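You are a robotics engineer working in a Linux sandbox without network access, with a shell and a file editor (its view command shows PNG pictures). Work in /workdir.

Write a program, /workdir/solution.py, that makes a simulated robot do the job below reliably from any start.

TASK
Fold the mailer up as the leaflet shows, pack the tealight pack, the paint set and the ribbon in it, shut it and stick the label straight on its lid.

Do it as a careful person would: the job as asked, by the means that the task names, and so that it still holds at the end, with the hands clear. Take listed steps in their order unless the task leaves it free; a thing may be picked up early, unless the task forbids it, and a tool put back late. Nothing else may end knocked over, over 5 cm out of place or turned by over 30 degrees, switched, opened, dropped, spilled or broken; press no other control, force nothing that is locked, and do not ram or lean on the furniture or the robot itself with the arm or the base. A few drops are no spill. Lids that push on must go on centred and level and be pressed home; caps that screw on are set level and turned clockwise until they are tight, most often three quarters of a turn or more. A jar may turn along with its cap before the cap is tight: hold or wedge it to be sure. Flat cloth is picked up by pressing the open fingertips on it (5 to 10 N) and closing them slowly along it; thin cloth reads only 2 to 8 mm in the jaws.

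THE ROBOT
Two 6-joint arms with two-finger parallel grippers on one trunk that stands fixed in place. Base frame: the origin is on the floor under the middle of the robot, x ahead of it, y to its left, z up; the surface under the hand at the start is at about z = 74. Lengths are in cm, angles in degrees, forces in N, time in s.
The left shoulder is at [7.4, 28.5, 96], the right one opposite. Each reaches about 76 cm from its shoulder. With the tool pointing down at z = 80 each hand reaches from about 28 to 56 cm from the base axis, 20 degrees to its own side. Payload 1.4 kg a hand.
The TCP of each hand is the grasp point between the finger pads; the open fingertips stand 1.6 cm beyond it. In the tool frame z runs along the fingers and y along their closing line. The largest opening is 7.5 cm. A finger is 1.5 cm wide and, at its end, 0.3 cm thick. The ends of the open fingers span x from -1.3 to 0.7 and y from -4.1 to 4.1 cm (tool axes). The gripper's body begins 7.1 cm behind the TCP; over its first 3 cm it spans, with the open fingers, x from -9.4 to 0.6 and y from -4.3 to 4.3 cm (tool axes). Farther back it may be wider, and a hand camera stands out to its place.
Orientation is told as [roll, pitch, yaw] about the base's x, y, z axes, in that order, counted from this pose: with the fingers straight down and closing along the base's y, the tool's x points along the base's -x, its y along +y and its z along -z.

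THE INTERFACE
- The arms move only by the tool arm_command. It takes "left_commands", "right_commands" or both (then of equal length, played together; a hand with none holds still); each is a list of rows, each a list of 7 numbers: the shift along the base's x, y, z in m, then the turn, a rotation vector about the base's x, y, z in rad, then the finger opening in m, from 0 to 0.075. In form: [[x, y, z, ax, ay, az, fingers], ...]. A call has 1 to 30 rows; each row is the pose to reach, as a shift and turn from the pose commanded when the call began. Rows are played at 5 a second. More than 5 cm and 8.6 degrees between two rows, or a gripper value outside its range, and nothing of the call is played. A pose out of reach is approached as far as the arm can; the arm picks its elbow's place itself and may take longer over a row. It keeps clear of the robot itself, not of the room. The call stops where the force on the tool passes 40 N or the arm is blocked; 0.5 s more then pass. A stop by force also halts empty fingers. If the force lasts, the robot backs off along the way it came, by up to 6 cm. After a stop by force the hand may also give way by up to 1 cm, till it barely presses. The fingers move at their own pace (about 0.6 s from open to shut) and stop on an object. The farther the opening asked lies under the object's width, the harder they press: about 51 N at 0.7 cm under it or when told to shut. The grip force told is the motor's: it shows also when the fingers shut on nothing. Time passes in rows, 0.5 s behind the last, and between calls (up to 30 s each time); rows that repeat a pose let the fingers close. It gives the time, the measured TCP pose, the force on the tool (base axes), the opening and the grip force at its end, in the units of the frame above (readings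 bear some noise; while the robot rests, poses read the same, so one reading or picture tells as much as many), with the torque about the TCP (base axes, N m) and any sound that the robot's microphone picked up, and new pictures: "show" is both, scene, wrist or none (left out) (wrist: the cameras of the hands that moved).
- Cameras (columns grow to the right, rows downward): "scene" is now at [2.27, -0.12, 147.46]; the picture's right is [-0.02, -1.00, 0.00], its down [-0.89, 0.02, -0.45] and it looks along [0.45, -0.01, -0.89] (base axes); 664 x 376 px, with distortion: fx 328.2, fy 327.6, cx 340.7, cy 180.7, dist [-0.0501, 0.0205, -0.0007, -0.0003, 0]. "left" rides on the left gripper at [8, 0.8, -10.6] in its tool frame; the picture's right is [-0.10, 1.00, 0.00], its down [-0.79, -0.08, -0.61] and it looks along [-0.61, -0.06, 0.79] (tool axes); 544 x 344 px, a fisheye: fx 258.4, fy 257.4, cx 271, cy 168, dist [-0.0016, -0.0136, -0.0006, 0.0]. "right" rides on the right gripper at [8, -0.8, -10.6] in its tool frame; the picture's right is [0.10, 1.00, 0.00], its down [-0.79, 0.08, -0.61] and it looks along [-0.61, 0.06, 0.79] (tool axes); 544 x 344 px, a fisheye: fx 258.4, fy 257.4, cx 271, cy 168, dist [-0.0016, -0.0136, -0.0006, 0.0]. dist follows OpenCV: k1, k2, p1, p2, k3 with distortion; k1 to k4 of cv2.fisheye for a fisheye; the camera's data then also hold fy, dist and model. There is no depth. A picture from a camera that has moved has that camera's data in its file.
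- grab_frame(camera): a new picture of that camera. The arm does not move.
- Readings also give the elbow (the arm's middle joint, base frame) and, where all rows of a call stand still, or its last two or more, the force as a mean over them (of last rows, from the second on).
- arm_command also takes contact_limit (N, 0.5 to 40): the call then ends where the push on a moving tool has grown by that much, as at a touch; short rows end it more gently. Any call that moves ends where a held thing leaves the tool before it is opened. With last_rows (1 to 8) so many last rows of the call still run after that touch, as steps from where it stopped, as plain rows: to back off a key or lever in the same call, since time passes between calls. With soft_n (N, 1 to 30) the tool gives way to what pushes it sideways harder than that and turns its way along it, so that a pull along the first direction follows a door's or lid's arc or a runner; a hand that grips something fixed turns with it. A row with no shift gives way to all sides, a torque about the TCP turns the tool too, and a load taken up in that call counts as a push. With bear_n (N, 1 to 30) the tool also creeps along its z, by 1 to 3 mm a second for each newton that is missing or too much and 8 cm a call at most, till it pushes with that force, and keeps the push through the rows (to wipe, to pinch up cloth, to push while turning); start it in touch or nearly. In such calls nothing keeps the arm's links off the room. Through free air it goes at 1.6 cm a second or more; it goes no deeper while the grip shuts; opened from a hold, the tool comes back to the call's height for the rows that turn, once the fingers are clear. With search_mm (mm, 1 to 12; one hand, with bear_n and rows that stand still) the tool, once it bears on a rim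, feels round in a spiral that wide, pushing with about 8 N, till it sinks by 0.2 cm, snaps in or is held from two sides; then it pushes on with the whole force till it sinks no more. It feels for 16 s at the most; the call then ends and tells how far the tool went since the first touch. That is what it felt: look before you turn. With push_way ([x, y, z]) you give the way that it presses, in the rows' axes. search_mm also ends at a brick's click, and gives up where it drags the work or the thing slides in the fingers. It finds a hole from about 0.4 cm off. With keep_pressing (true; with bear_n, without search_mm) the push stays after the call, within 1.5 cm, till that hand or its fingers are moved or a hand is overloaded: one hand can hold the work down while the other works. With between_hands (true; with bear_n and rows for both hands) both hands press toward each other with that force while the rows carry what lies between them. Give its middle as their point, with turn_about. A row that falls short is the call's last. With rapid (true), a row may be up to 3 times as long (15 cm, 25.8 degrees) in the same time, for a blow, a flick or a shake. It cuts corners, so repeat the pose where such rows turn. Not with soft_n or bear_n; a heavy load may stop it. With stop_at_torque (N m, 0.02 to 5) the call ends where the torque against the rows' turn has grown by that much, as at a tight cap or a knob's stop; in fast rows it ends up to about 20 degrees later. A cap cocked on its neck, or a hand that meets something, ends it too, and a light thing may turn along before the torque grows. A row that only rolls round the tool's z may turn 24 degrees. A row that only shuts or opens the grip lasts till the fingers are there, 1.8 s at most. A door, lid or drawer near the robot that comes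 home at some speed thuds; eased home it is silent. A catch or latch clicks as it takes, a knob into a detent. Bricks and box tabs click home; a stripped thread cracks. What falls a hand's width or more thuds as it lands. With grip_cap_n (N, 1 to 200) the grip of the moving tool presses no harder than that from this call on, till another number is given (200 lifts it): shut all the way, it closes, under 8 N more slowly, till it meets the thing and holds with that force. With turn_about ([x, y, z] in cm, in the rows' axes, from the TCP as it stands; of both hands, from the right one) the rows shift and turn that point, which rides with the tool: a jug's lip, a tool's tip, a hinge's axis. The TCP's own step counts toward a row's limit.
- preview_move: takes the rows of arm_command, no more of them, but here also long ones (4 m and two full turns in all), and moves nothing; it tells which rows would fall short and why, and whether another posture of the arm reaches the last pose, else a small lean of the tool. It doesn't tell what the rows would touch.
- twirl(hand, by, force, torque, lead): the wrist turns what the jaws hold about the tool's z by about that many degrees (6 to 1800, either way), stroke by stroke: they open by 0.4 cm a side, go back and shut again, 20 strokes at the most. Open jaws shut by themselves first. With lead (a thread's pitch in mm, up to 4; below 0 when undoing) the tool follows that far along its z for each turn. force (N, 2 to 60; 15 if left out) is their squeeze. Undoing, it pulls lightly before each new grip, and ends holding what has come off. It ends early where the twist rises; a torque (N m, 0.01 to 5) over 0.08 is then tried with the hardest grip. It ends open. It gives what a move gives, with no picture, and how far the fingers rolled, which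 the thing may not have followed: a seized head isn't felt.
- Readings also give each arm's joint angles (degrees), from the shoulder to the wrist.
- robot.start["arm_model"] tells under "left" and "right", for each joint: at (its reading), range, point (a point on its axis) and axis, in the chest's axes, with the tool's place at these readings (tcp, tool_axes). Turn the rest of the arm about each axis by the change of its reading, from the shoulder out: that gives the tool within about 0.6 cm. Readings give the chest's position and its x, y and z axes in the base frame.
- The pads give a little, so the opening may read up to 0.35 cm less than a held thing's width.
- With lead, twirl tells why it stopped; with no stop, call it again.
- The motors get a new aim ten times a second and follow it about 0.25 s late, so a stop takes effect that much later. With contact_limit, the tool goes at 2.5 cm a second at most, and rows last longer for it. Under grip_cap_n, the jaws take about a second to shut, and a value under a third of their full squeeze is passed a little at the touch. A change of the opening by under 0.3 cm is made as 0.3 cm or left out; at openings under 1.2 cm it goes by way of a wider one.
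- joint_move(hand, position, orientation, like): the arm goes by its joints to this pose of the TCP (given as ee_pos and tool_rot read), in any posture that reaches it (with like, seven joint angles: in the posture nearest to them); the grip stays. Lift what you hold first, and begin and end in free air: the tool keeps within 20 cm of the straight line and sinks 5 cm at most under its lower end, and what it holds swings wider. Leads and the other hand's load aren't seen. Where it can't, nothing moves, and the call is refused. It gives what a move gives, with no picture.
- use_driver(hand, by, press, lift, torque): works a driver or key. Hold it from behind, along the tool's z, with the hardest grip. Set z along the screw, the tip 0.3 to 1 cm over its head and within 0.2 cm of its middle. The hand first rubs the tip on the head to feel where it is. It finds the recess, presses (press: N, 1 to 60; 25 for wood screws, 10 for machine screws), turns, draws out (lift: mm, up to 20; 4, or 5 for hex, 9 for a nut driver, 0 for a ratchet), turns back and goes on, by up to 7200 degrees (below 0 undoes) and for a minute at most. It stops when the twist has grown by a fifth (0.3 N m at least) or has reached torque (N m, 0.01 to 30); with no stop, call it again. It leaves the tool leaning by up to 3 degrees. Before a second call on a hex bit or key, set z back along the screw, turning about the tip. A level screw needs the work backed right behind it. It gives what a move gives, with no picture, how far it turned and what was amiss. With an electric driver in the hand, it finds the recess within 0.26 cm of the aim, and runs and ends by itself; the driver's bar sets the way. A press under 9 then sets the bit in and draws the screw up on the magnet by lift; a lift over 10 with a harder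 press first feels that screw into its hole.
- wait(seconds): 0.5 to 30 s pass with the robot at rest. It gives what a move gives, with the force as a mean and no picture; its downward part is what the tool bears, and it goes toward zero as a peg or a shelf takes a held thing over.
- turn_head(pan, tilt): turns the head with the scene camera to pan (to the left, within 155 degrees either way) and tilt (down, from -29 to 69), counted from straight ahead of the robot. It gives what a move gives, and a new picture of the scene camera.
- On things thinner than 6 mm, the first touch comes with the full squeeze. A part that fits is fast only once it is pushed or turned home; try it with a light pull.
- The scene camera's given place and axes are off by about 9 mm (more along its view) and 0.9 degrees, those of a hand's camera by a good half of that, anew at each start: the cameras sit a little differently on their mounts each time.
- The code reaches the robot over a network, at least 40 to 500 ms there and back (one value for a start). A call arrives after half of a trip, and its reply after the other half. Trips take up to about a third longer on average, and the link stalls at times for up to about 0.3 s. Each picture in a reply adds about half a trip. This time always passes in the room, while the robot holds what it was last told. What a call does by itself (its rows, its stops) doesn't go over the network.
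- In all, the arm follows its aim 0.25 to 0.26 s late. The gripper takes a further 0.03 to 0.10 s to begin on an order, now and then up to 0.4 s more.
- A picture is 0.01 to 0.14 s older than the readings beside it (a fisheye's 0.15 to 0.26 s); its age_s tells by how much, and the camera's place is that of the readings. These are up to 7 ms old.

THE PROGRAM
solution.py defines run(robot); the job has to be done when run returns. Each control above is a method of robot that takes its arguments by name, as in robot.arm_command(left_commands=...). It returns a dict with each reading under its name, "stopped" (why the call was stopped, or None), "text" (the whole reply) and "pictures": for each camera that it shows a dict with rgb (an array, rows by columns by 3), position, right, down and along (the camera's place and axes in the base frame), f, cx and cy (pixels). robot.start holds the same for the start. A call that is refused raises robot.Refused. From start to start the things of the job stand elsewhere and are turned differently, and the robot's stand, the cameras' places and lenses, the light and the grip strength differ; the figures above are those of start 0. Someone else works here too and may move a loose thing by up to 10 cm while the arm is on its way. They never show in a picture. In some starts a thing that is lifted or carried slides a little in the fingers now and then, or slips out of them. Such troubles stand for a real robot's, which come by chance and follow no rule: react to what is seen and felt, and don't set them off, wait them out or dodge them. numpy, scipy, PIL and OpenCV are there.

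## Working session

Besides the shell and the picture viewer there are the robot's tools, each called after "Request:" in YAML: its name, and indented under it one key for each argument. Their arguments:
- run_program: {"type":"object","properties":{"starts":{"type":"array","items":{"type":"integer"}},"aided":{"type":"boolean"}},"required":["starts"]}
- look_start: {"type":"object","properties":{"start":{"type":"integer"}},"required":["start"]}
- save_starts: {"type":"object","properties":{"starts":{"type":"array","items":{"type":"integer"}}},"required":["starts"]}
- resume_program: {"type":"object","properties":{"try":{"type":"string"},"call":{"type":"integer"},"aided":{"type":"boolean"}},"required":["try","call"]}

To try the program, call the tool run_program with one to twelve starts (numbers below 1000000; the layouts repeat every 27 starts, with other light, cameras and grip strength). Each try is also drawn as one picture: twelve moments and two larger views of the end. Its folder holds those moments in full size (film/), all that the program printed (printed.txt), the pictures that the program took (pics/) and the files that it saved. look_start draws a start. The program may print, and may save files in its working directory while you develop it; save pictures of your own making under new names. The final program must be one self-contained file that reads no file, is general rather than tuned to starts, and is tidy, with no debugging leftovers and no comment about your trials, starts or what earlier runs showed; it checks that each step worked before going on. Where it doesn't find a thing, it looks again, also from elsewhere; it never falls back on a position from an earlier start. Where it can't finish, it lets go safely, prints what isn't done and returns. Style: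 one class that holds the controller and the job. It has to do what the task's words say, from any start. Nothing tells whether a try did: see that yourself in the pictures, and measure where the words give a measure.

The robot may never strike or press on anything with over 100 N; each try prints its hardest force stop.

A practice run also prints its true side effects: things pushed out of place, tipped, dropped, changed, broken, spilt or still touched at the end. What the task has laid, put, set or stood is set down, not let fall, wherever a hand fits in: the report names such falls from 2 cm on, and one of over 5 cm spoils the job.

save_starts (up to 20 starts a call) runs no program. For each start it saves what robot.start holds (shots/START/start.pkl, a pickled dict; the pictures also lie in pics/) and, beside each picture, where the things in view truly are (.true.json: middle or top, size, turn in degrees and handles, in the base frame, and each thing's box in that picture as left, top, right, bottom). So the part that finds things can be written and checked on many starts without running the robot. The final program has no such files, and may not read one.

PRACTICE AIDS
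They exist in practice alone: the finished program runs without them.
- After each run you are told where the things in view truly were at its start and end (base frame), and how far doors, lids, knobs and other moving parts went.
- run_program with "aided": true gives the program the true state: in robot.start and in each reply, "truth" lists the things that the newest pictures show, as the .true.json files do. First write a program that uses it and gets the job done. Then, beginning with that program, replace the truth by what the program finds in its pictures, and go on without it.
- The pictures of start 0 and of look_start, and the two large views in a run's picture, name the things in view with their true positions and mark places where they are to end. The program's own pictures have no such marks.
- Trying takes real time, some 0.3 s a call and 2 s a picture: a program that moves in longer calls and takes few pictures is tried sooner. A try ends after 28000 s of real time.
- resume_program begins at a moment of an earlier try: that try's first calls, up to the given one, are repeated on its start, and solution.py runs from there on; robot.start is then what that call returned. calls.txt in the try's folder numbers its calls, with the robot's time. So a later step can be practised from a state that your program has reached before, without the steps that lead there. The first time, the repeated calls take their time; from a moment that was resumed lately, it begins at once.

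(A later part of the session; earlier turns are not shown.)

View /workdir/view/a.png

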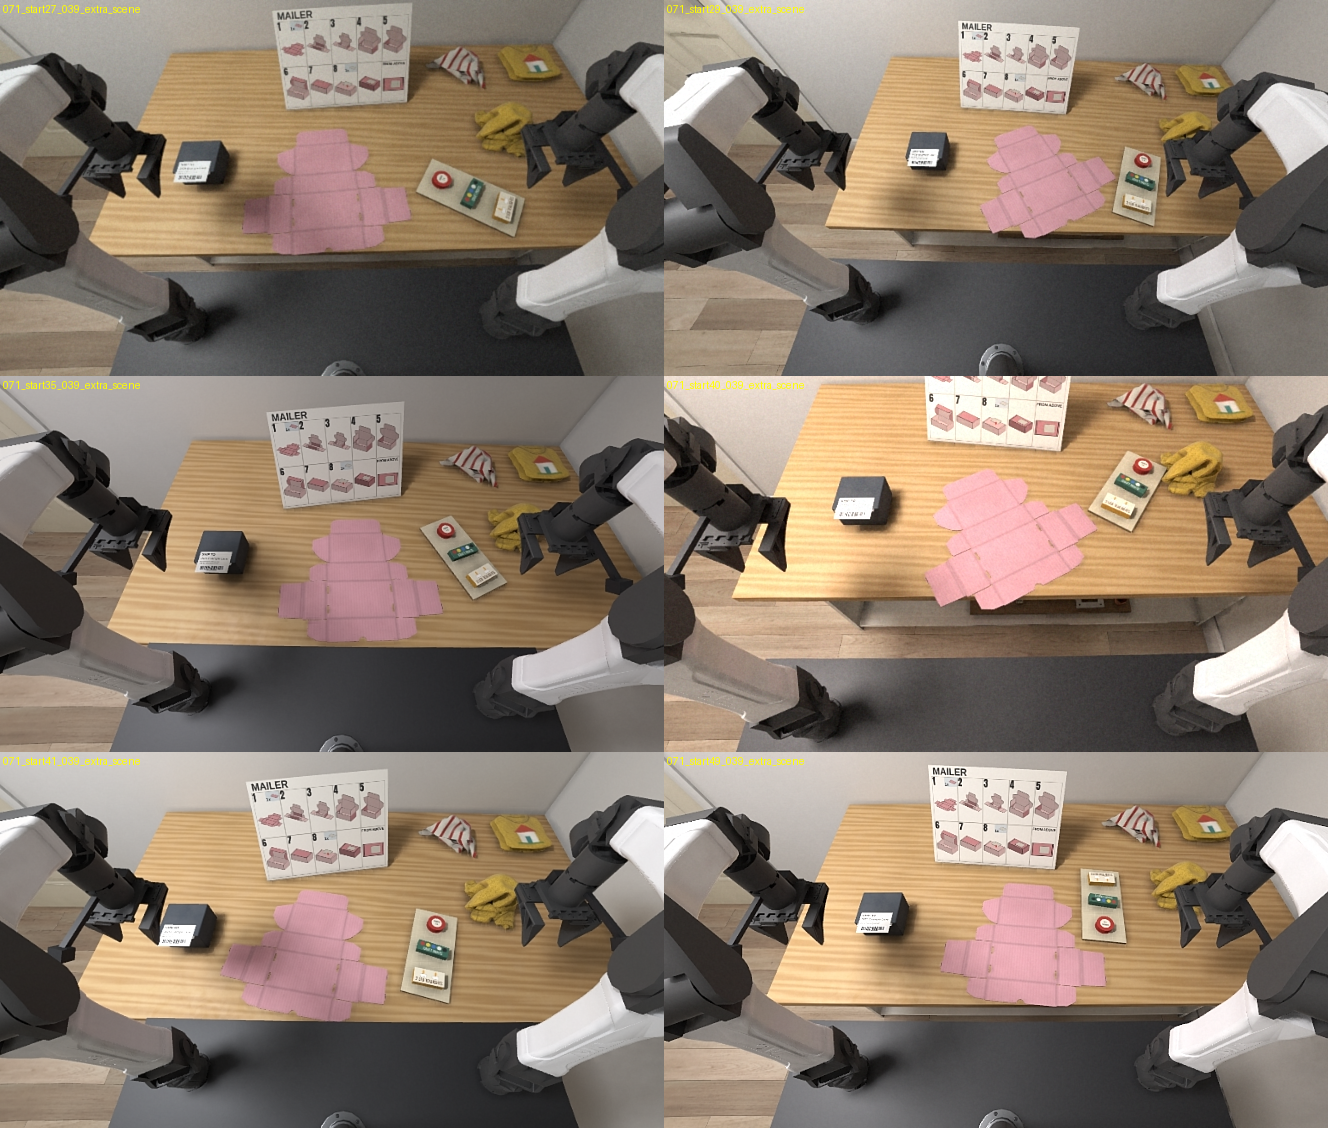

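View /workdir/view/b.png

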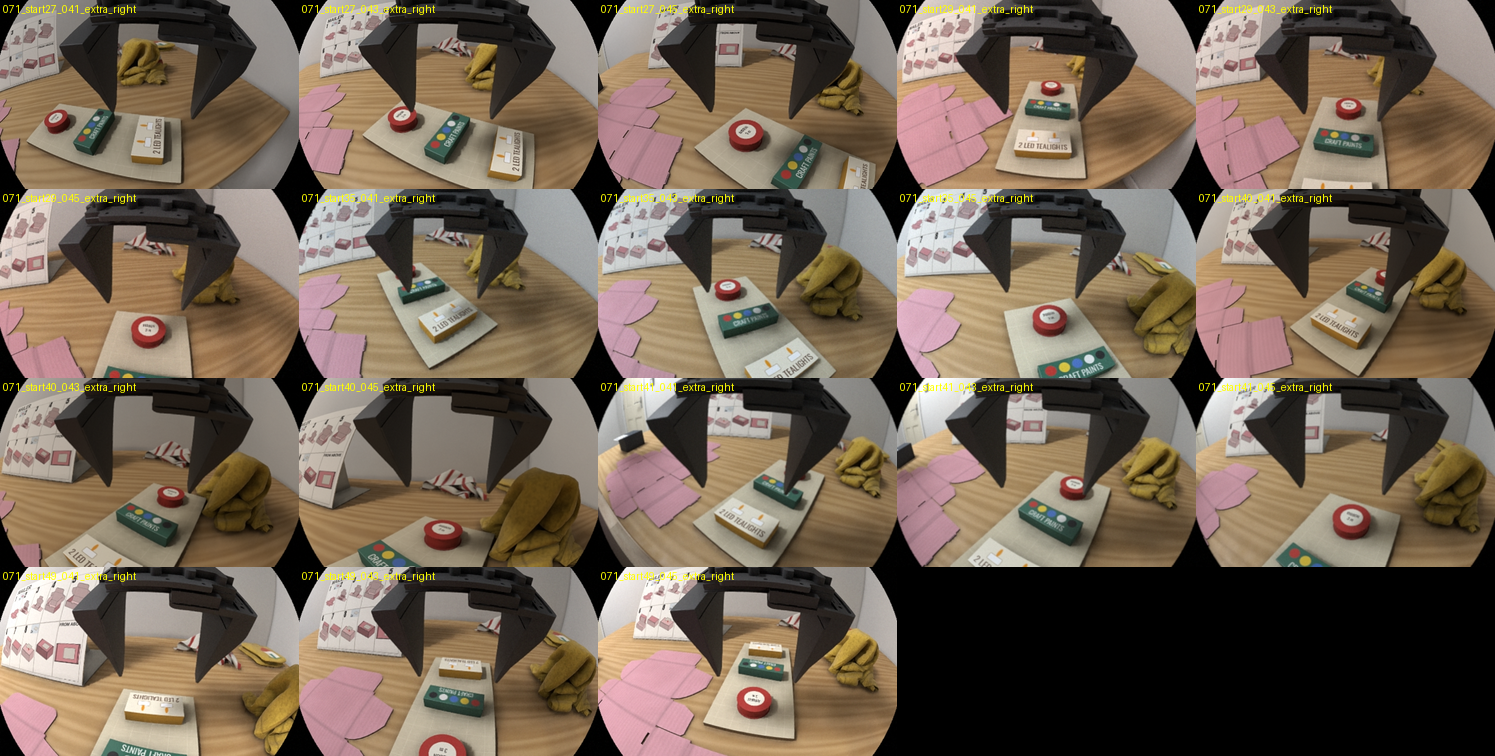

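```bash
cd /workdir; cat src/3_sight.py src/4_fold.py
```

```text
    # ---------------------------------------------------------------- cameras

    @staticmethod
    def project(camera, points):
        x, y, z = np.moveaxis((np.asarray(points, float) - camera.position) @ camera.axes, -1, 0)
        k = camera.dist
        if camera.fisheye:
            radius = np.hypot(x, y) + 1e-12
            angle = np.minimum(np.arctan2(radius, z), 1.6)
            t = angle * angle
            scale = angle * (1 + t * (k[0] + t * (k[1] + t * (k[2] + t * k[3])))) / radius
            a, b = x * scale, y * scale
        else:
            a, b = x / np.maximum(z, 1e-3), y / np.maximum(z, 1e-3)
            t = np.minimum(a * a + b * b, 2.5)
            scale = 1 + t * (k[0] + t * (k[1] + t * k[4]))
            a, b = (a * scale + 2 * k[2] * a * b + k[3] * (t + 2 * a * a),
                    b * scale + k[2] * (t + 2 * b * b) + 2 * k[3] * a * b)
        return np.stack([a, b], -1) * camera.focal + camera.centre

    @staticmethod
    def shifted(camera, error):
        return SimpleNamespace(**{**vars(camera), "position": camera.position + error[:3],
                                  "axes": turn(error[3:]) @ camera.axes})

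    def hand_camera(self, arm, camera, error):
        tip, rot = self.true_pose(arm, camera.q, error)
        return tip + rot @ (camera.mount[0] + error[12:15]), rot @ turn(error[15:18]) @ camera.mount[1]

    def look(self, name="scene"):
        """A new picture of that camera with the place where the camera truly is."""
        shot = self.robot.grab_frame(camera=name)["pictures"][name]
        axes = Rotation.from_matrix(np.array([shot["right"], shot["down"], shot["along"]]).T).as_matrix()
        camera = SimpleNamespace(
            rgb=shot["rgb"], position=np.array(shot["position"]), axes=axes, dist=shot["dist"],
            fisheye=shot["model"] == "fisheye", focal=np.array([shot["f"], shot["fy"]]),
            centre=np.array([shot["cx"], shot["cy"]]))
        if name == "scene":
            return self.shifted(camera, self.scene_error)
        arm = self.arms[name]
        camera.q = self.read_joints(name)
        tcp, rot = self.fk(arm, camera.q)[:2]
        camera.mount = rot.T @ (camera.position - tcp) - TIP, rot.T @ axes
        camera.position, camera.axes = self.hand_camera(arm, camera, arm.error)
        return camera

    @staticmethod
    def sample(image, pixels):
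        return map_coordinates(np.asarray(image, np.float32), [pixels[..., 1], pixels[..., 0]], order=1)

    @staticmethod
    def card_colours(camera):
        """Masks of the pink card and the wood, and a picture that is bright on the card."""
        red, green, blue = np.moveaxis(cv2.GaussianBlur(camera.rgb.astype(np.float32), (0, 0), 0.7) + 4, -1, 0)
        tint, lit = np.log(red * blue / green ** 2), red + green + blue > 150
        return (np.float32(lit & (tint > 0.18) & (tint < 0.9)), np.float32(lit & (tint < 0.05) & (red > 1.2 * blue)),
                red + blue - 2 * green)

    # ---------------------------------------------------------------- seeing the mailer

    def rims(self, angles, eye):
        """Points round each panel, on the face that is seen from eye, in the mailer's frame."""
        rims = []
        for name, rim in RIMS.items():
            points = self.folded(name, np.vstack([[*rim[0], 1], np.c_[rim, np.zeros(len(rim))]]), angles)
            normal = points[0] - points[1]
            rims.append(points[1:] + normal * np.sign((eye - points[1]) @ normal) * CARD / 2)
        return np.vstack(rims)

    @staticmethod
    def per_panel(points):
        return np.split(points, np.cumsum([len(rim) for rim in RIMS.values()])[:-1])

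    def silhouette(self, pixels, shape):
        mask = np.zeros(shape[:2], np.float32)
        for polygon in self.per_panel(np.round(np.clip(pixels, -2000, 2000) * 8).astype(np.int32)):
            cv2.fillPoly(mask, [polygon], 1, shift=3)
        return mask

    def outline(self, pixels, shape):
        """Which of the rims' pixels lie on the mailer's outline, and the way out of it at each."""
        mask = self.silhouette(pixels, shape)
        across = np.vstack([np.roll(rim, -1, 0) - np.roll(rim, 1, 0) for rim in self.per_panel(pixels)])
        across = across[:, ::-1] * [1, -1] / (np.linalg.norm(across, axis=1)[:, None] + 1e-9)
        outward = self.sample(mask, pixels - 3 * across) - self.sample(mask, pixels + 3 * across)
        index = np.nonzero((abs(outward) > 0.9) & (pixels > 5).all(1) & (pixels < np.array(shape[1::-1]) - 5).all(1))[0]
        return index, across[index] * np.sign(outward[index])[:, None]

    def fit_outline(self, camera, draw, guesses, spread):
        """Fits the numbers x for which draw(x), the rims' pixels, follow the card's edges in the picture."""
        pink, wood, bright = self.card_colours(camera)
        index, across = self.outline(draw(np.zeros(len(spread))), pink.shape)
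        score = pink - wood

        def overlap(x):
            pixels = draw(x)[index]
            return sum(gap / abs(gap) * self.sample(score, pixels - gap * across).sum() for gap in (-7, -3, 3, 7))

        x = max(guesses, key=overlap)
        for span in (12, 8, 5, 3, 3):
            pixels = draw(x)
            index, across = self.outline(pixels, pink.shape)
            lines = pixels[index, None] + np.arange(-span - 3, span + 3.01, 0.25)[:, None] * across[:, None]
            profile = self.sample(bright, lines)
            drop = (profile[:, :-6] - profile[:, 6:])[:, 9:-9]
            edge, each = drop.argmax(1) + 12, np.arange(len(lines))
            good = ((self.sample(pink, lines[each, edge - 10]) > 0.9) & (drop.max(1) > 8)
                    & (self.sample(wood, lines[each, edge + 12]) > 0.5))
            if good.sum() < 20:
                return None
            seen = lines[each, edge][good]

            def misses(more):
                return np.r_[((draw(x + more)[index[good]] - seen) * across[good]).sum(1), (x + more) / spread]

            fit = least_squares(misses, np.zeros(len(x)), loss="soft_l1", f_scale=0.5, ftol=1e-3)
            x = fit.x = x + fit.x
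        fit.matched = (abs(fit.fun[:good.sum()]) < 1.2).sum()
        fit.wrong = ((self.sample(wood, pixels[index] - 4 * across) > 0.9)
                     | (self.sample(pink, pixels[index] + 4 * across) > 0.9)).sum()
        return fit

    def fit_mailer(self, camera, loose, reach):
        """Fits the mailer's place, within reach of where it was, and the angles of the loose creases."""
        eye = self.local(camera.position)
        rims = self.rims(self.angles, eye)

        def angles(x):
            return {**self.angles, **{name: self.angles.get(name, 0) + more for name, more in zip(loose, x[3:])}}

        def draw(x):
            return self.project(camera, self.at(self.rims(angles(x), eye) if x[3:].any() else rims, self.box + x[:3]))

        shifts = np.arange(-reach, reach + 0.1, 1.0)
        fit = self.fit_outline(camera, draw, [np.r_[x, y, yaw, np.zeros(len(loose))] for x in shifts for y in shifts
                                              for yaw in np.arange(-reach, reach + 0.1, 2) * 3],
                               np.r_[5, 5, 15, [6] * len(loose)])
        if fit:
            fit.box, fit.angles = self.box + fit.x[:3], angles(fit.x)
        return fit

    def locate(self, *loose):
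        """Looks where the mailer is now and how far the loose creases are bent; gives how far it had moved."""
        for reach in (2, 12):
            fit = self.fit_mailer(self.look(), loose, reach)
            if fit and fit.matched > max(20, 2 * fit.wrong):
                self.box, self.angles = fit.box, fit.angles
                return np.linalg.norm(fit.x[:3] / [1, 1, 4])
        raise RuntimeError("the mailer doesn't look as it should")

    def plan_view(self, camera, image, height, size=0.5):
        """The image as seen from above on a level at this height over the table, and each cell's x and y."""
        x, y = np.meshgrid(np.arange(-10, 110, size), np.arange(-75, 75, size), indexing="ij")
        return self.sample(image, self.project(camera, np.stack([x, y, np.full_like(x, TABLE + height)], -1))), x, y

    def find_blank(self, camera):
        plan, x, y = self.plan_view(camera, self.card_colours(camera)[0], CARD)
        best, flat = (0.75, None), np.vstack(list(RIMS.values()))
        for yaw in range(-180, 180, 3):
            shape = self.silhouette((flat @ turn([0, 0, yaw])[:2, :2].T * 2 + 64)[:, ::-1], (129, 129))
            _, score, _, (column, row) = cv2.minMaxLoc(cv2.matchTemplate(plan, shape, cv2.TM_CCOEFF_NORMED))
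            if score > best[0]:
                best = score, np.array([x[row + 64, 0], y[0, column + 64], yaw])
        return best[1]

    # ---------------------------------------------------------------- calibration

    def camera_from_blank(self, camera):
        """Where the camera is if the flat blank lies at self.box, with the weight of that estimate, or None."""
        rims, shifts = self.at(self.rims({}, 100 * UP), self.box), np.arange(-4.2, 4.3, 0.6)
        fit = self.fit_outline(camera, lambda error: self.project(self.shifted(camera, error), rims),
                               [np.array([x, y, 0, 0, 0, yaw]) for x in shifts for y in shifts for yaw in (-4, 0, 4)],
                               np.full(6, 20))
        if not fit or fit.matched < max(55, 3 * fit.wrong):
            return None
        spread = 2.0 * np.linalg.inv(fit.jac.T @ fit.jac) + np.diag([0.06] * 3 + [0.15] * 3) ** 2
        return self.shifted(camera, fit.x), np.linalg.cholesky(np.linalg.inv(spread)).T

    def find_fingertips(self, cameras):
        """Pixels of the open fingers' tips, which stand dark in every picture of a hand's camera."""
        image = cv2.GaussianBlur(np.median([c.rgb.max(2) for c in cameras], 0).astype(np.float32), (0, 0), 0.6)
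        mounted = SimpleNamespace(**{**vars(cameras[0]), "position": cameras[0].mount[0] + TIP,
                                     "axes": cameras[0].mount[1]})
        found = []
        for left, top in self.project(mounted, TIP_CORNERS).astype(int) - 28:
            window = image[top:top + 70, left:left + 56]
            labels = cv2.connectedComponents((window < np.percentile(window, 12) + 45).astype(np.uint8))[1]
            rows, columns = np.nonzero(labels == np.bincount(labels[-1])[1:].argmax() + 1)
            point = np.array([columns[rows <= rows.min() + 1].mean(), rows.min()])
            line = point + np.arange(-4, 4.01, 0.1)[:, None] * [0, 1]
            profile = self.sample(window, line)
            point = line[np.argmax(profile < (profile[:10].mean() + profile[-10:].mean()) / 2)]
            line = point + [0, 1.5] + np.arange(-5, 5.01, 0.25)[:, None] * [1, 0]
            profile = self.sample(window, line)
            weight = np.clip(min(profile[0], profile[-1]) - profile - 10, 1e-6, None)
            found.append([left + weight @ line[:, 0] / weight.sum(), top + point[1]])
        return mounted, np.array(found)

    def survey_poses(self, hand, count=8):
        """Well-reached poses, as unlike as may be, from which that hand's camera sees the blank."""
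        arm, side, random = self.arms[hand], SIDE[hand], np.random.default_rng(0)
        poses, joints = [], []
        for sample in random.uniform([-30, -35, 0, -9, -10, 6], [30, 10, 100, 10, 14, 15], (3000, 6)):
            roll, pitch, yaw, u, v, height = sample
            tip, rot = self.at([u, side * v, height], self.box), rpy(roll, pitch, -side * yaw)
            sight, eye, wrist = rot @ [-0.35, 0, 0.94], tip + rot @ [8, 0, -12.2], tip + rot @ [-4.4, 0, -18]
            target = self.local(eye + sight * (TABLE - eye[2]) / sight[2])
            q, margin = self.ik(arm, tip, rot)
            if (len(poses) < 60 and np.linalg.norm(target - [3, 0, 0]) < 14 and min(eye[0], wrist[0]) > 23
                    and eye[2] > TABLE + 14 and margin > 2):
                poses.append(waypoint(tip, rot, 7.5, free=True))
                joints.append(q / [10, 15, 20, 20, 20, 30])
        chosen, joints = [0], np.array(joints)
        while len(chosen) < count:
            chosen.append(np.linalg.norm(joints[:, None] - joints[chosen], axis=2).min(1).argmax())
        return [poses[index] for index in sorted(chosen, key=lambda index: joints[index, 0])]

    def calibrate(self, scene, views):
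        """Fits both arms, the cameras' mounts and the blank's place to pictures of the blank."""
        fixes = {hand: list(filter(None, map(self.camera_from_blank, views[hand]))) for hand in HANDS}
        scene_fix = self.camera_from_blank(scene)
        if scene_fix is None or min(map(len, fixes.values())) < 4:
            return False
        tips = {hand: self.find_fingertips(views[hand]) for hand in HANDS}
        spread = np.r_[0.6, 0.8, 0.8, 2, 2, 2.5, [0.5] * 3, [0.7] * 3, [0.35] * 3, [0.4] * 3, [0.1] * 3]

        def moved(camera, change):
            spin, centre = turn([0, 0, change[2]]), np.r_[self.box[:2], 0]
            return spin @ (camera.position - centre) + centre + [*change[:2], 0], spin @ camera.axes, spin

        def gap(position, axes, camera, change):
            seen, seen_axes, spin = moved(camera, change)
            return np.r_[spin.T @ (position - seen), spin.T @ np.degrees(cv2.Rodrigues(axes @ seen_axes.T)[0].ravel())]

        def misses(x):
            out = [gap(scene.position, scene.axes, scene_fix[0], x[42:]) / ([0.8] * 3 + [0.9] * 3)]
            for hand, error in zip(HANDS, (x[:21], x[21:42])):
                out += [weight @ gap(*self.hand_camera(self.arms[hand], seen, error), seen, x[42:])
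                        for seen, weight in fixes[hand]]
                mounted, pixels = tips[hand]
                out += [(self.project(self.shifted(mounted, error[12:18]), TIP_CORNERS) - pixels).ravel() / 0.5,
                        error / spread]
            return np.concatenate(out)

        fit = least_squares(misses, np.zeros(45), loss="soft_l1", f_scale=2.0, ftol=1e-4)
        self.arms["left"].error, self.arms["right"].error = fit.x[:21], fit.x[21:42]
        position, axes, _ = moved(scene_fix[0], fit.x[42:])
        self.scene_error = np.r_[position - scene.position, turn_of(axes @ scene.axes.T)]
        self.box = self.box + fit.x[42:]
        return True

    def survey(self):
        """Finds the blank and calibrates the robot on it; begins again if the blank moves meanwhile."""
        self.park(*HANDS)
        for pan, tilt in ((0, 60), (0, 60), (0, 55), (15, 60), (-15, 60)):
            self.reply = self.robot.turn_head(pan=pan, tilt=tilt)
            scene, views = self.look(), {hand: [] for hand in HANDS}
            self.box = self.find_blank(scene)
            if self.box is None:
                continue
            for hand in HANDS:
                for goal in self.survey_poses(hand):
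                    self.move(step=3.5, rest=2, **{hand: goal})
                    views[hand].append(self.look(hand))
                self.park(hand)
            first, last = self.fit_mailer(scene, (), 2), self.fit_mailer(self.look(), (), 2)
< truncated 46 characters >x - last.box).max() < 0.4 and self.calibrate(scene, views):
                return
        raise RuntimeError("the flat mailer was not found")

    # ---------------------------------------------------------------- placing the blank, raising the front wall

    def slide_blank(self):
        """Presses the open fingers on the blank and slides it to where there is room to fold it."""
        goal = self.choose_place("right")
        for _ in range(5):
            if (abs(goal - self.box) < [0.8, 1.0, 3.0]).all():
                return
            hand = "right" if self.box[1] + goal[1] < -6 else "left"
            arm = self.arms[hand]
            rot = lean(hand, 90, 30, 0)
            touch = waypoint(CARD * UP - 0.65 * rot[:, 0], rot, 7.5)
            self.approach(hand, beside(touch, 8 * UP, free=True))
            self.work(hand, [beside(touch, UP), {**touch, "push": -7 * UP, "step": 1}])
            shift = self.local(self.at([0, 0, 0], goal))
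            arm.held_box = goal
            self.work(hand, [{**touch, "push": 2 * shift / np.linalg.norm(shift) - 7 * UP, "step": 1.5},
                             {**touch, "push": -7 * UP}], rest=2)
            self.work(hand, [beside(touch, UP), beside(touch, 8 * UP)])
            arm.held_box, self.box = None, goal
            self.locate()
            self.stand_by(hand)
        raise RuntimeError("the blank didn't slide to its place")

    def stand_by(self, *hands):
        self.work(step=4, **{hand: waypoint([-3, 28 * SIDE[hand], 17], lean(hand, 45, 25, 15), free=True)
                             for hand in hands})

    def approach(self, hand, path, *loose):
        """Brings a hand near the mailer, and follows it if it has been moved meanwhile."""
        for _ in range(3):
            self.work(hand, path, step=3.5, rest=2)
            if self.locate(*loose) < 1.5:
                return

    @staticmethod
    def front_axes(hand, angle):
        """The ways up the front wall, into the mailer and along the crease away from that hand."""
        return np.array([[-cos(angle), 0, sin(angle)], [sin(angle), 0, cos(angle)], [0, -SIDE[hand], 0]])

    def straddle(self, hand, angle, press=0, lift=0, span=6.8, **more):
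        """One finger stands on the base just behind the front crease, the other at the front wall's edge."""
        up, into, along = self.front_axes(hand, angle)
        rot, heel = facing(along * sin(25) - into * cos(25), -along), [-5.05, 0, CARD] - 4 * along
        tip, force = heel + up * span / 2 - 0.65 * rot[:, 0], [3 if lift else 0, 0, -press]
        return waypoint(tip, rot, push=np.r_[force, np.cross(heel - tip, force) + [0, lift, 0]], **more)

    def pinch(self, hand, angle, press=0, lift=0, height=3.25, station=6, **more):
        """The fingers have the front wall between them, press its crease on the table and bend it with lift."""
        up, _, along = self.front_axes(hand, angle)
        force = -press * UP
        return waypoint([-5.62, 0, CARD / 2] - station * along + height * up,
                        facing(along * sin(30) - up * cos(30), -along),
                        push=np.r_[force, np.cross(-height * up, force) + [0, lift, 0]], **more)

    def lift_front_edge(self, hand):
        flat = self.straddle(hand, -3, span=7.2, grip=7.4)
        self.approach(hand, beside(flat, 7 * UP, free=True), "front")
        self.work(hand, beside(flat, 1.5 * UP))
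        self.settle(hand)
        self.work(hand, [{**flat, "step": 1}, self.straddle(hand, -3, 20, span=7.2, grip=7.4)])
        self.work(hand, dict(grip=0), rest=6, grip_cap_n=8)
        self.work(hand, [self.straddle(hand, a, 20, min(28, 10 + 2 * a), rows=3) for a in range(3, 40, 6)], rest=10)
        lifted = self.width(hand) > 5
        self.work(hand, self.straddle(hand, 39, 10, grip=7.5), rest=4, grip_cap_n=200)
        self.work(hand, [self.straddle(hand, 39, grip=7.5), beside(self.straddle(hand, 39, grip=7.5), 5 * UP)])
        self.angles["front"] = 25 if lifted else 8
        self.locate("front")
        return lifted

    def bend_front(self, hand):
        def pinch(*args, **more):
            return self.pinch(hand, *args, **{"station": 4, "height": 3.5, **more})

        under = -0.4 * self.front_axes(hand, 45)[1]
        self.work(hand, [pinch(70, height=10, grip=5), beside(pinch(45, height=8, grip=5), under),
                         beside(pinch(45, grip=5), under, step=1)])
        self.work(hand, pinch(45, 4, 20, rows=5), rest=5)
        pinched = self.width(hand) > 0.12
        if pinched:
            self.work(hand, [pinch(a, 6, 30) for a in range(50, 121, 5)], rest=3)
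            self.work(hand, [pinch(a, 2) for a in range(110, 60, -8)])
            self.angles["front"] = 62
        self.work(hand, pinch(62, grip=3.5), rest=3)
        self.work(hand, pinch(62, height=11, grip=3.5))
        return pinched

    def hold_front(self, station=6):
        """The left hand takes the front wall and holds it upright, pressed on the table."""
        for _ in range(3):
            self.approach("left", self.pinch("left", self.angles["front"], height=13, station=station, grip=3,
                                             free=True))
            angle = self.angles["front"]
            self.work("left", self.pinch("left", angle, height=7.3, station=station, grip=3))
            self.settle("left")
            self.work("left", [self.pinch("left", angle, station=station, grip=3, step=1.5), dict(grip=0, rows=2)],
                      rest=3)
            if 0.12 < self.width("left") < 0.7:
                self.arms["left"].held_box, self.angles["front"] = self.box, 90
                self.work("left", [self.pinch("left", a, 10, 18 if angle < 80 else 0, station=station)
                                   for a in np.linspace(angle, 90, 3)])
                return
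            self.release_front(angle, station)
        raise RuntimeError("the front wall can't be held")

    def release_front(self, angle=90, station=6):
        self.work("left", [self.pinch("left", angle, station=station), dict(grip=3)], rest=2)
        self.work("left", self.pinch("left", angle, height=13, station=station, grip=3))
        self.arms["left"].held_box = None

    def fold_front(self):
        hand = "right" if self.box[1] > 3 else "left"
        self.stand_by(OTHER[hand])
        if not any(self.lift_front_edge(hand) and self.bend_front(hand) for _ in range(4)):
            raise RuntimeError("the front wall's edge can't be lifted")
        if hand == "right":
            self.stand_by(hand)
        self.locate("front")
        self.hold_front()

    # ---------------------------------------------------------------- back wall, ears and side walls

    def under_lid(self, angle, effort=1):
        """The right fingertips push the lid, and with it the back wall, from behind."""
        radius, v, out, back, gap = (np.interp(angle, [35, 60, 90, 120], keys) for keys in (
            [9.3, 9.3, 9.3, 8], [7, 7, 6.5, 6], [70, 70, 66, 55], [12, 5, 0, 0], [1.3, 1, 0.8, 0.5]))
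        return self.poke("lid", 5.62 + radius, -v, {"back": angle}, lean("right", 0, out, back), gap,
                         effort * (0.24 * angle + 4.2) / radius)

    def behind_back(self, angle, force):
        out, gap = (np.interp(angle, [90, 120, 150, 165], keys) for keys in ([58, 50, 35, 25], [0.8, 0.5, 0.3, 0.2]))
        return self.poke("back", 10.92, -5, {"back": angle}, lean("right", 0, out, 0), gap, force)

    def fold_back(self):
        """Tips the blank to get under the lid, and bends the back wall so far over that it stays upright."""
        def hold(*args):
            return self.pinch("left", *args)

        self.locate()
        under = self.under_lid(35, 0)
        self.work(left=[rolled(hold(80, 0, 8), roll, 14.6) for roll in (8, 16, 24)], right=backed(under, 12, free=True))
        self.work("right", under)
        self.work(left=[rolled(hold(83, 0, 18), 16, 14.6), rolled(hold(87, 0, 18), 8, 14.6), hold(90, 12, 30)],
                  right=[under, under, self.under_lid(40)])
        self.work(left=hold(90, 12, 35), right=[self.under_lid(angle) for angle in (55, 70, 85, 100)])
        self.work(left=[hold(80, 10, 18), hold(65, 8, 5), hold(58, 8, 5), hold(55, 8, 5)],
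                  right=[self.under_lid(110), *(self.behind_back(angle, angle / 20) for angle in (120, 130, 140))])
        for angle, force in ((150, 12), (158, 16), (163, 20), (168, 24), (170, 27)):
            self.work("right", self.behind_back(angle, force), rest=3)
            if self.local(self.where("right"))[2] < 2.45:
                break
        self.work("right", {}, rest=12)
        self.work(right=[*(self.behind_back(angle, (angle - 80) / 15) for angle in (150, 135, 120, 105)),
                         self.under_lid(85, 0), self.under_lid(65, 0), backed(self.under_lid(65), 10)],
                  left=[hold(55, 10, 5), hold(58, 10, 5), hold(65, 10, 10), hold(75, 10, 14), hold(90, 10, 18)])
        self.angles.update(back=92, left_back_ear=-30, right_back_ear=-30)
        self.locate("back")

    def fold_front_ear(self, hand):
        ear = hand + "_front_ear"

        def push(angle, force=0):
            return self.poke(ear, -8.62, 12.95 * SIDE[hand], {"front": 90, ear: angle}, lean(hand, 90, 25, 0),
                             np.interp(angle, [90, 150], [0.9, 0.5]), force)

        self.approach(hand, backed(push(-25), 9, free=True))
        self.work(hand, [push(-25), *(push(angle, 1 + angle / 70) for angle in [*range(0, 166, 15), 170])], rest=4)
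        self.work(hand, [*map(push, (150, 130, 110, 90, 70)), backed(push(70), 9)])
        self.angles[ear] = 90

    def fold_back_ear(self, hand):
        """Swings the ear forward from behind, then takes a new hold to push it round to the inside."""
        ear, v = hand + "_back_ear", 13.25 * SIDE[hand]

        def swing(angle, force=0):
            yaw, out, back, u, gap = (np.interp(angle, [-25, 5, 50, 90], keys) for keys in (
                [0, -10, -15, -15], [55, 52, 52, 56], [0, 0, 3, 8], [6.7, 6.8, 7.4, 8], [1.2, 1.1, 1, 0.9]))
            return self.poke(ear, u, v, {"back": 89, ear: angle}, lean(hand, yaw, out, back), gap, force)

        def push(angle, force=0):
            out, back, u, wall, gap = (np.interp(angle, [20, 60, 90, 120, 150], keys) for keys in (
                [30, 28, 25, 22, 20], [28, 25, 22, 22, 22], [9, 9, 8.8, 8.4, 7.8], [88, 88, 86, 82, 79],
                [1.5, 1.7, 1.6, 1, 0.5]))
            return self.poke(ear, u, v, {"back": wall, ear: angle}, lean(hand, 100, out, back), gap, force)

        behind = {**swing(-25), "tip": np.array([10.8, 13 * SIDE[hand], 1.5])}
        self.approach(hand, beside(behind, [-5, 10 * SIDE[hand], 9], free=True), "back")
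        self.work(hand, [backed(behind, 8), behind, *(swing(a, 0.5 + a / 70) for a in (-20, 5, 25, 45, 65, 85))], rest=2)
        self.work(hand, [swing(60), swing(30), backed(swing(25), 9), backed(push(20), 9), push(20)])
        self.work(hand, [push(angle, 1 + angle / 70) for angle in (40, 60, 75, 90, 105, 120, 135, 150)], rest=8)
        self.work(hand, [*map(push, (130, 110, 90, 70)), backed(push(70), 8)])
        self.angles[ear] = 90
        if hand == "right":
            self.work(hand, [backed(self.under_lid(55), 14), self.under_lid(55, 0),
                             *map(self.under_lid, (70, 85, 95))], rest=2)
            self.work(hand, [self.under_lid(80, 0), self.under_lid(65, 0), backed(self.under_lid(65), 10)])
            self.angles["left_back_ear"] = -20
        self.locate("back")

    @staticmethod
    def wall_grip(hand, height=2.2, press=0, **more):
        """The fingers reach down on both sides of that hand's finished side wall."""
        return waypoint([0, 9.47 * SIDE[hand], height], lean(hand, 0, 0, 22), push=-press * UP, **more)

    def roll_side(self, hand):
        """Tips the mailer to get under the side flap, rolls it over the ears and presses its tabs home."""
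        side, holder = SIDE[hand], OTHER[hand]

        def roll(outer, inner, out, grip, gap, force, radius=4.3):
            angles = {hand + "_outer": outer, hand + "_top": inner / 2, hand + "_inner": inner / 2}
            return self.poke(hand + "_inner", -0.5, side * (16.83 + radius), angles, lean(hand, 0, out, 22), gap, force,
                             grip, side, step=1.2)

        if holder == "left":
            tip_up = [rolled(self.pinch(holder, 82, 0, 8), angle, 14.6) for angle in (8, 16)]
            set_down = [rolled(self.pinch(holder, 86, 0, 15), 8, 14.6), self.pinch(holder, 90, 12, 20)]
        else:
            tip_up = [rolled(self.wall_grip(holder, press=3), angle, -9.97) for angle in (7, 14)]
            set_down = [rolled(self.wall_grip(holder, press=5), 7, -9.97), self.wall_grip(holder, press=10)]
        under = roll(20, 12, 50, 0, 1, 0, 4)
        self.work(**{holder: tip_up, hand: [waypoint([-3, 30 * side, 16], under["rot"], free=True), backed(under, 7)]})
        self.work(hand, under)
        self.work(holder, set_down)
        self.clicks = 0
        self.work(hand, [roll(*keys) for keys in (
            (45, 25, 45, 0, 0.8, 0.8), (70, 40, 35, 0, 0.6, 1.2), (88, 55, 25, 2, 0.4, 1.6), (90, 80, 20, 6, 0.3, 2),
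            (90, 105, 15, 5.8, 0.3, 2), (90, 130, 10, 4.6, 0.3, 1))])
        self.work(hand, [self.wall_grip(hand, height, 3, grip=3.8) for height in (2.2, 1.2)], rest=2)
        self.work(hand, self.wall_grip(hand, 1.2, 2), rest=4)
        self.work(hand, self.wall_grip(hand, 1.2, grip=3), rest=2)
        top = waypoint([0, 9.3 * side, 7.5], lean(hand, 0, 0, 20))
        self.work(hand, [self.wall_grip(hand, 7.5, grip=3), top], rest=3)
        self.work(hand, [beside(top, -0.9 * UP, push=-14 * UP), {}, top], rest=1)
        self.angles.update({f"{hand}_{name}": 90 for name in ("outer", "top", "inner")})

    def fold_right_side(self):
        self.fold_back_ear("right")
        self.roll_side("right")

    def change_hands(self):
        """The right hand takes the finished wall and carries the mailer to where its left side has room."""
        self.locate("back")
        self.work("right", [self.wall_grip("right", 7.5, grip=3), self.wall_grip("right", grip=3)], rest=2)
        self.work("right", self.wall_grip("right"), rest=3)
        self.arms["right"].held_box = self.box
        self.release_front()
        self.work("right", self.wall_grip("right", 2.8))
        self.box = self.arms["right"].held_box = self.choose_place("left")
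        self.work("right", [self.wall_grip("right", 2.8, step=1.5), self.wall_grip("right", press=10)], rest=2)
        self.locate("back")

    def let_go_of_tray(self):
        self.work("right", [self.wall_grip("right"), dict(grip=3)], rest=2)
        self.work(**{hand: self.wall_grip(hand, 11, grip=3) for hand in HANDS})
        self.arms["right"].held_box = None
        self.stand_by(*HANDS)
        self.locate("back")
```

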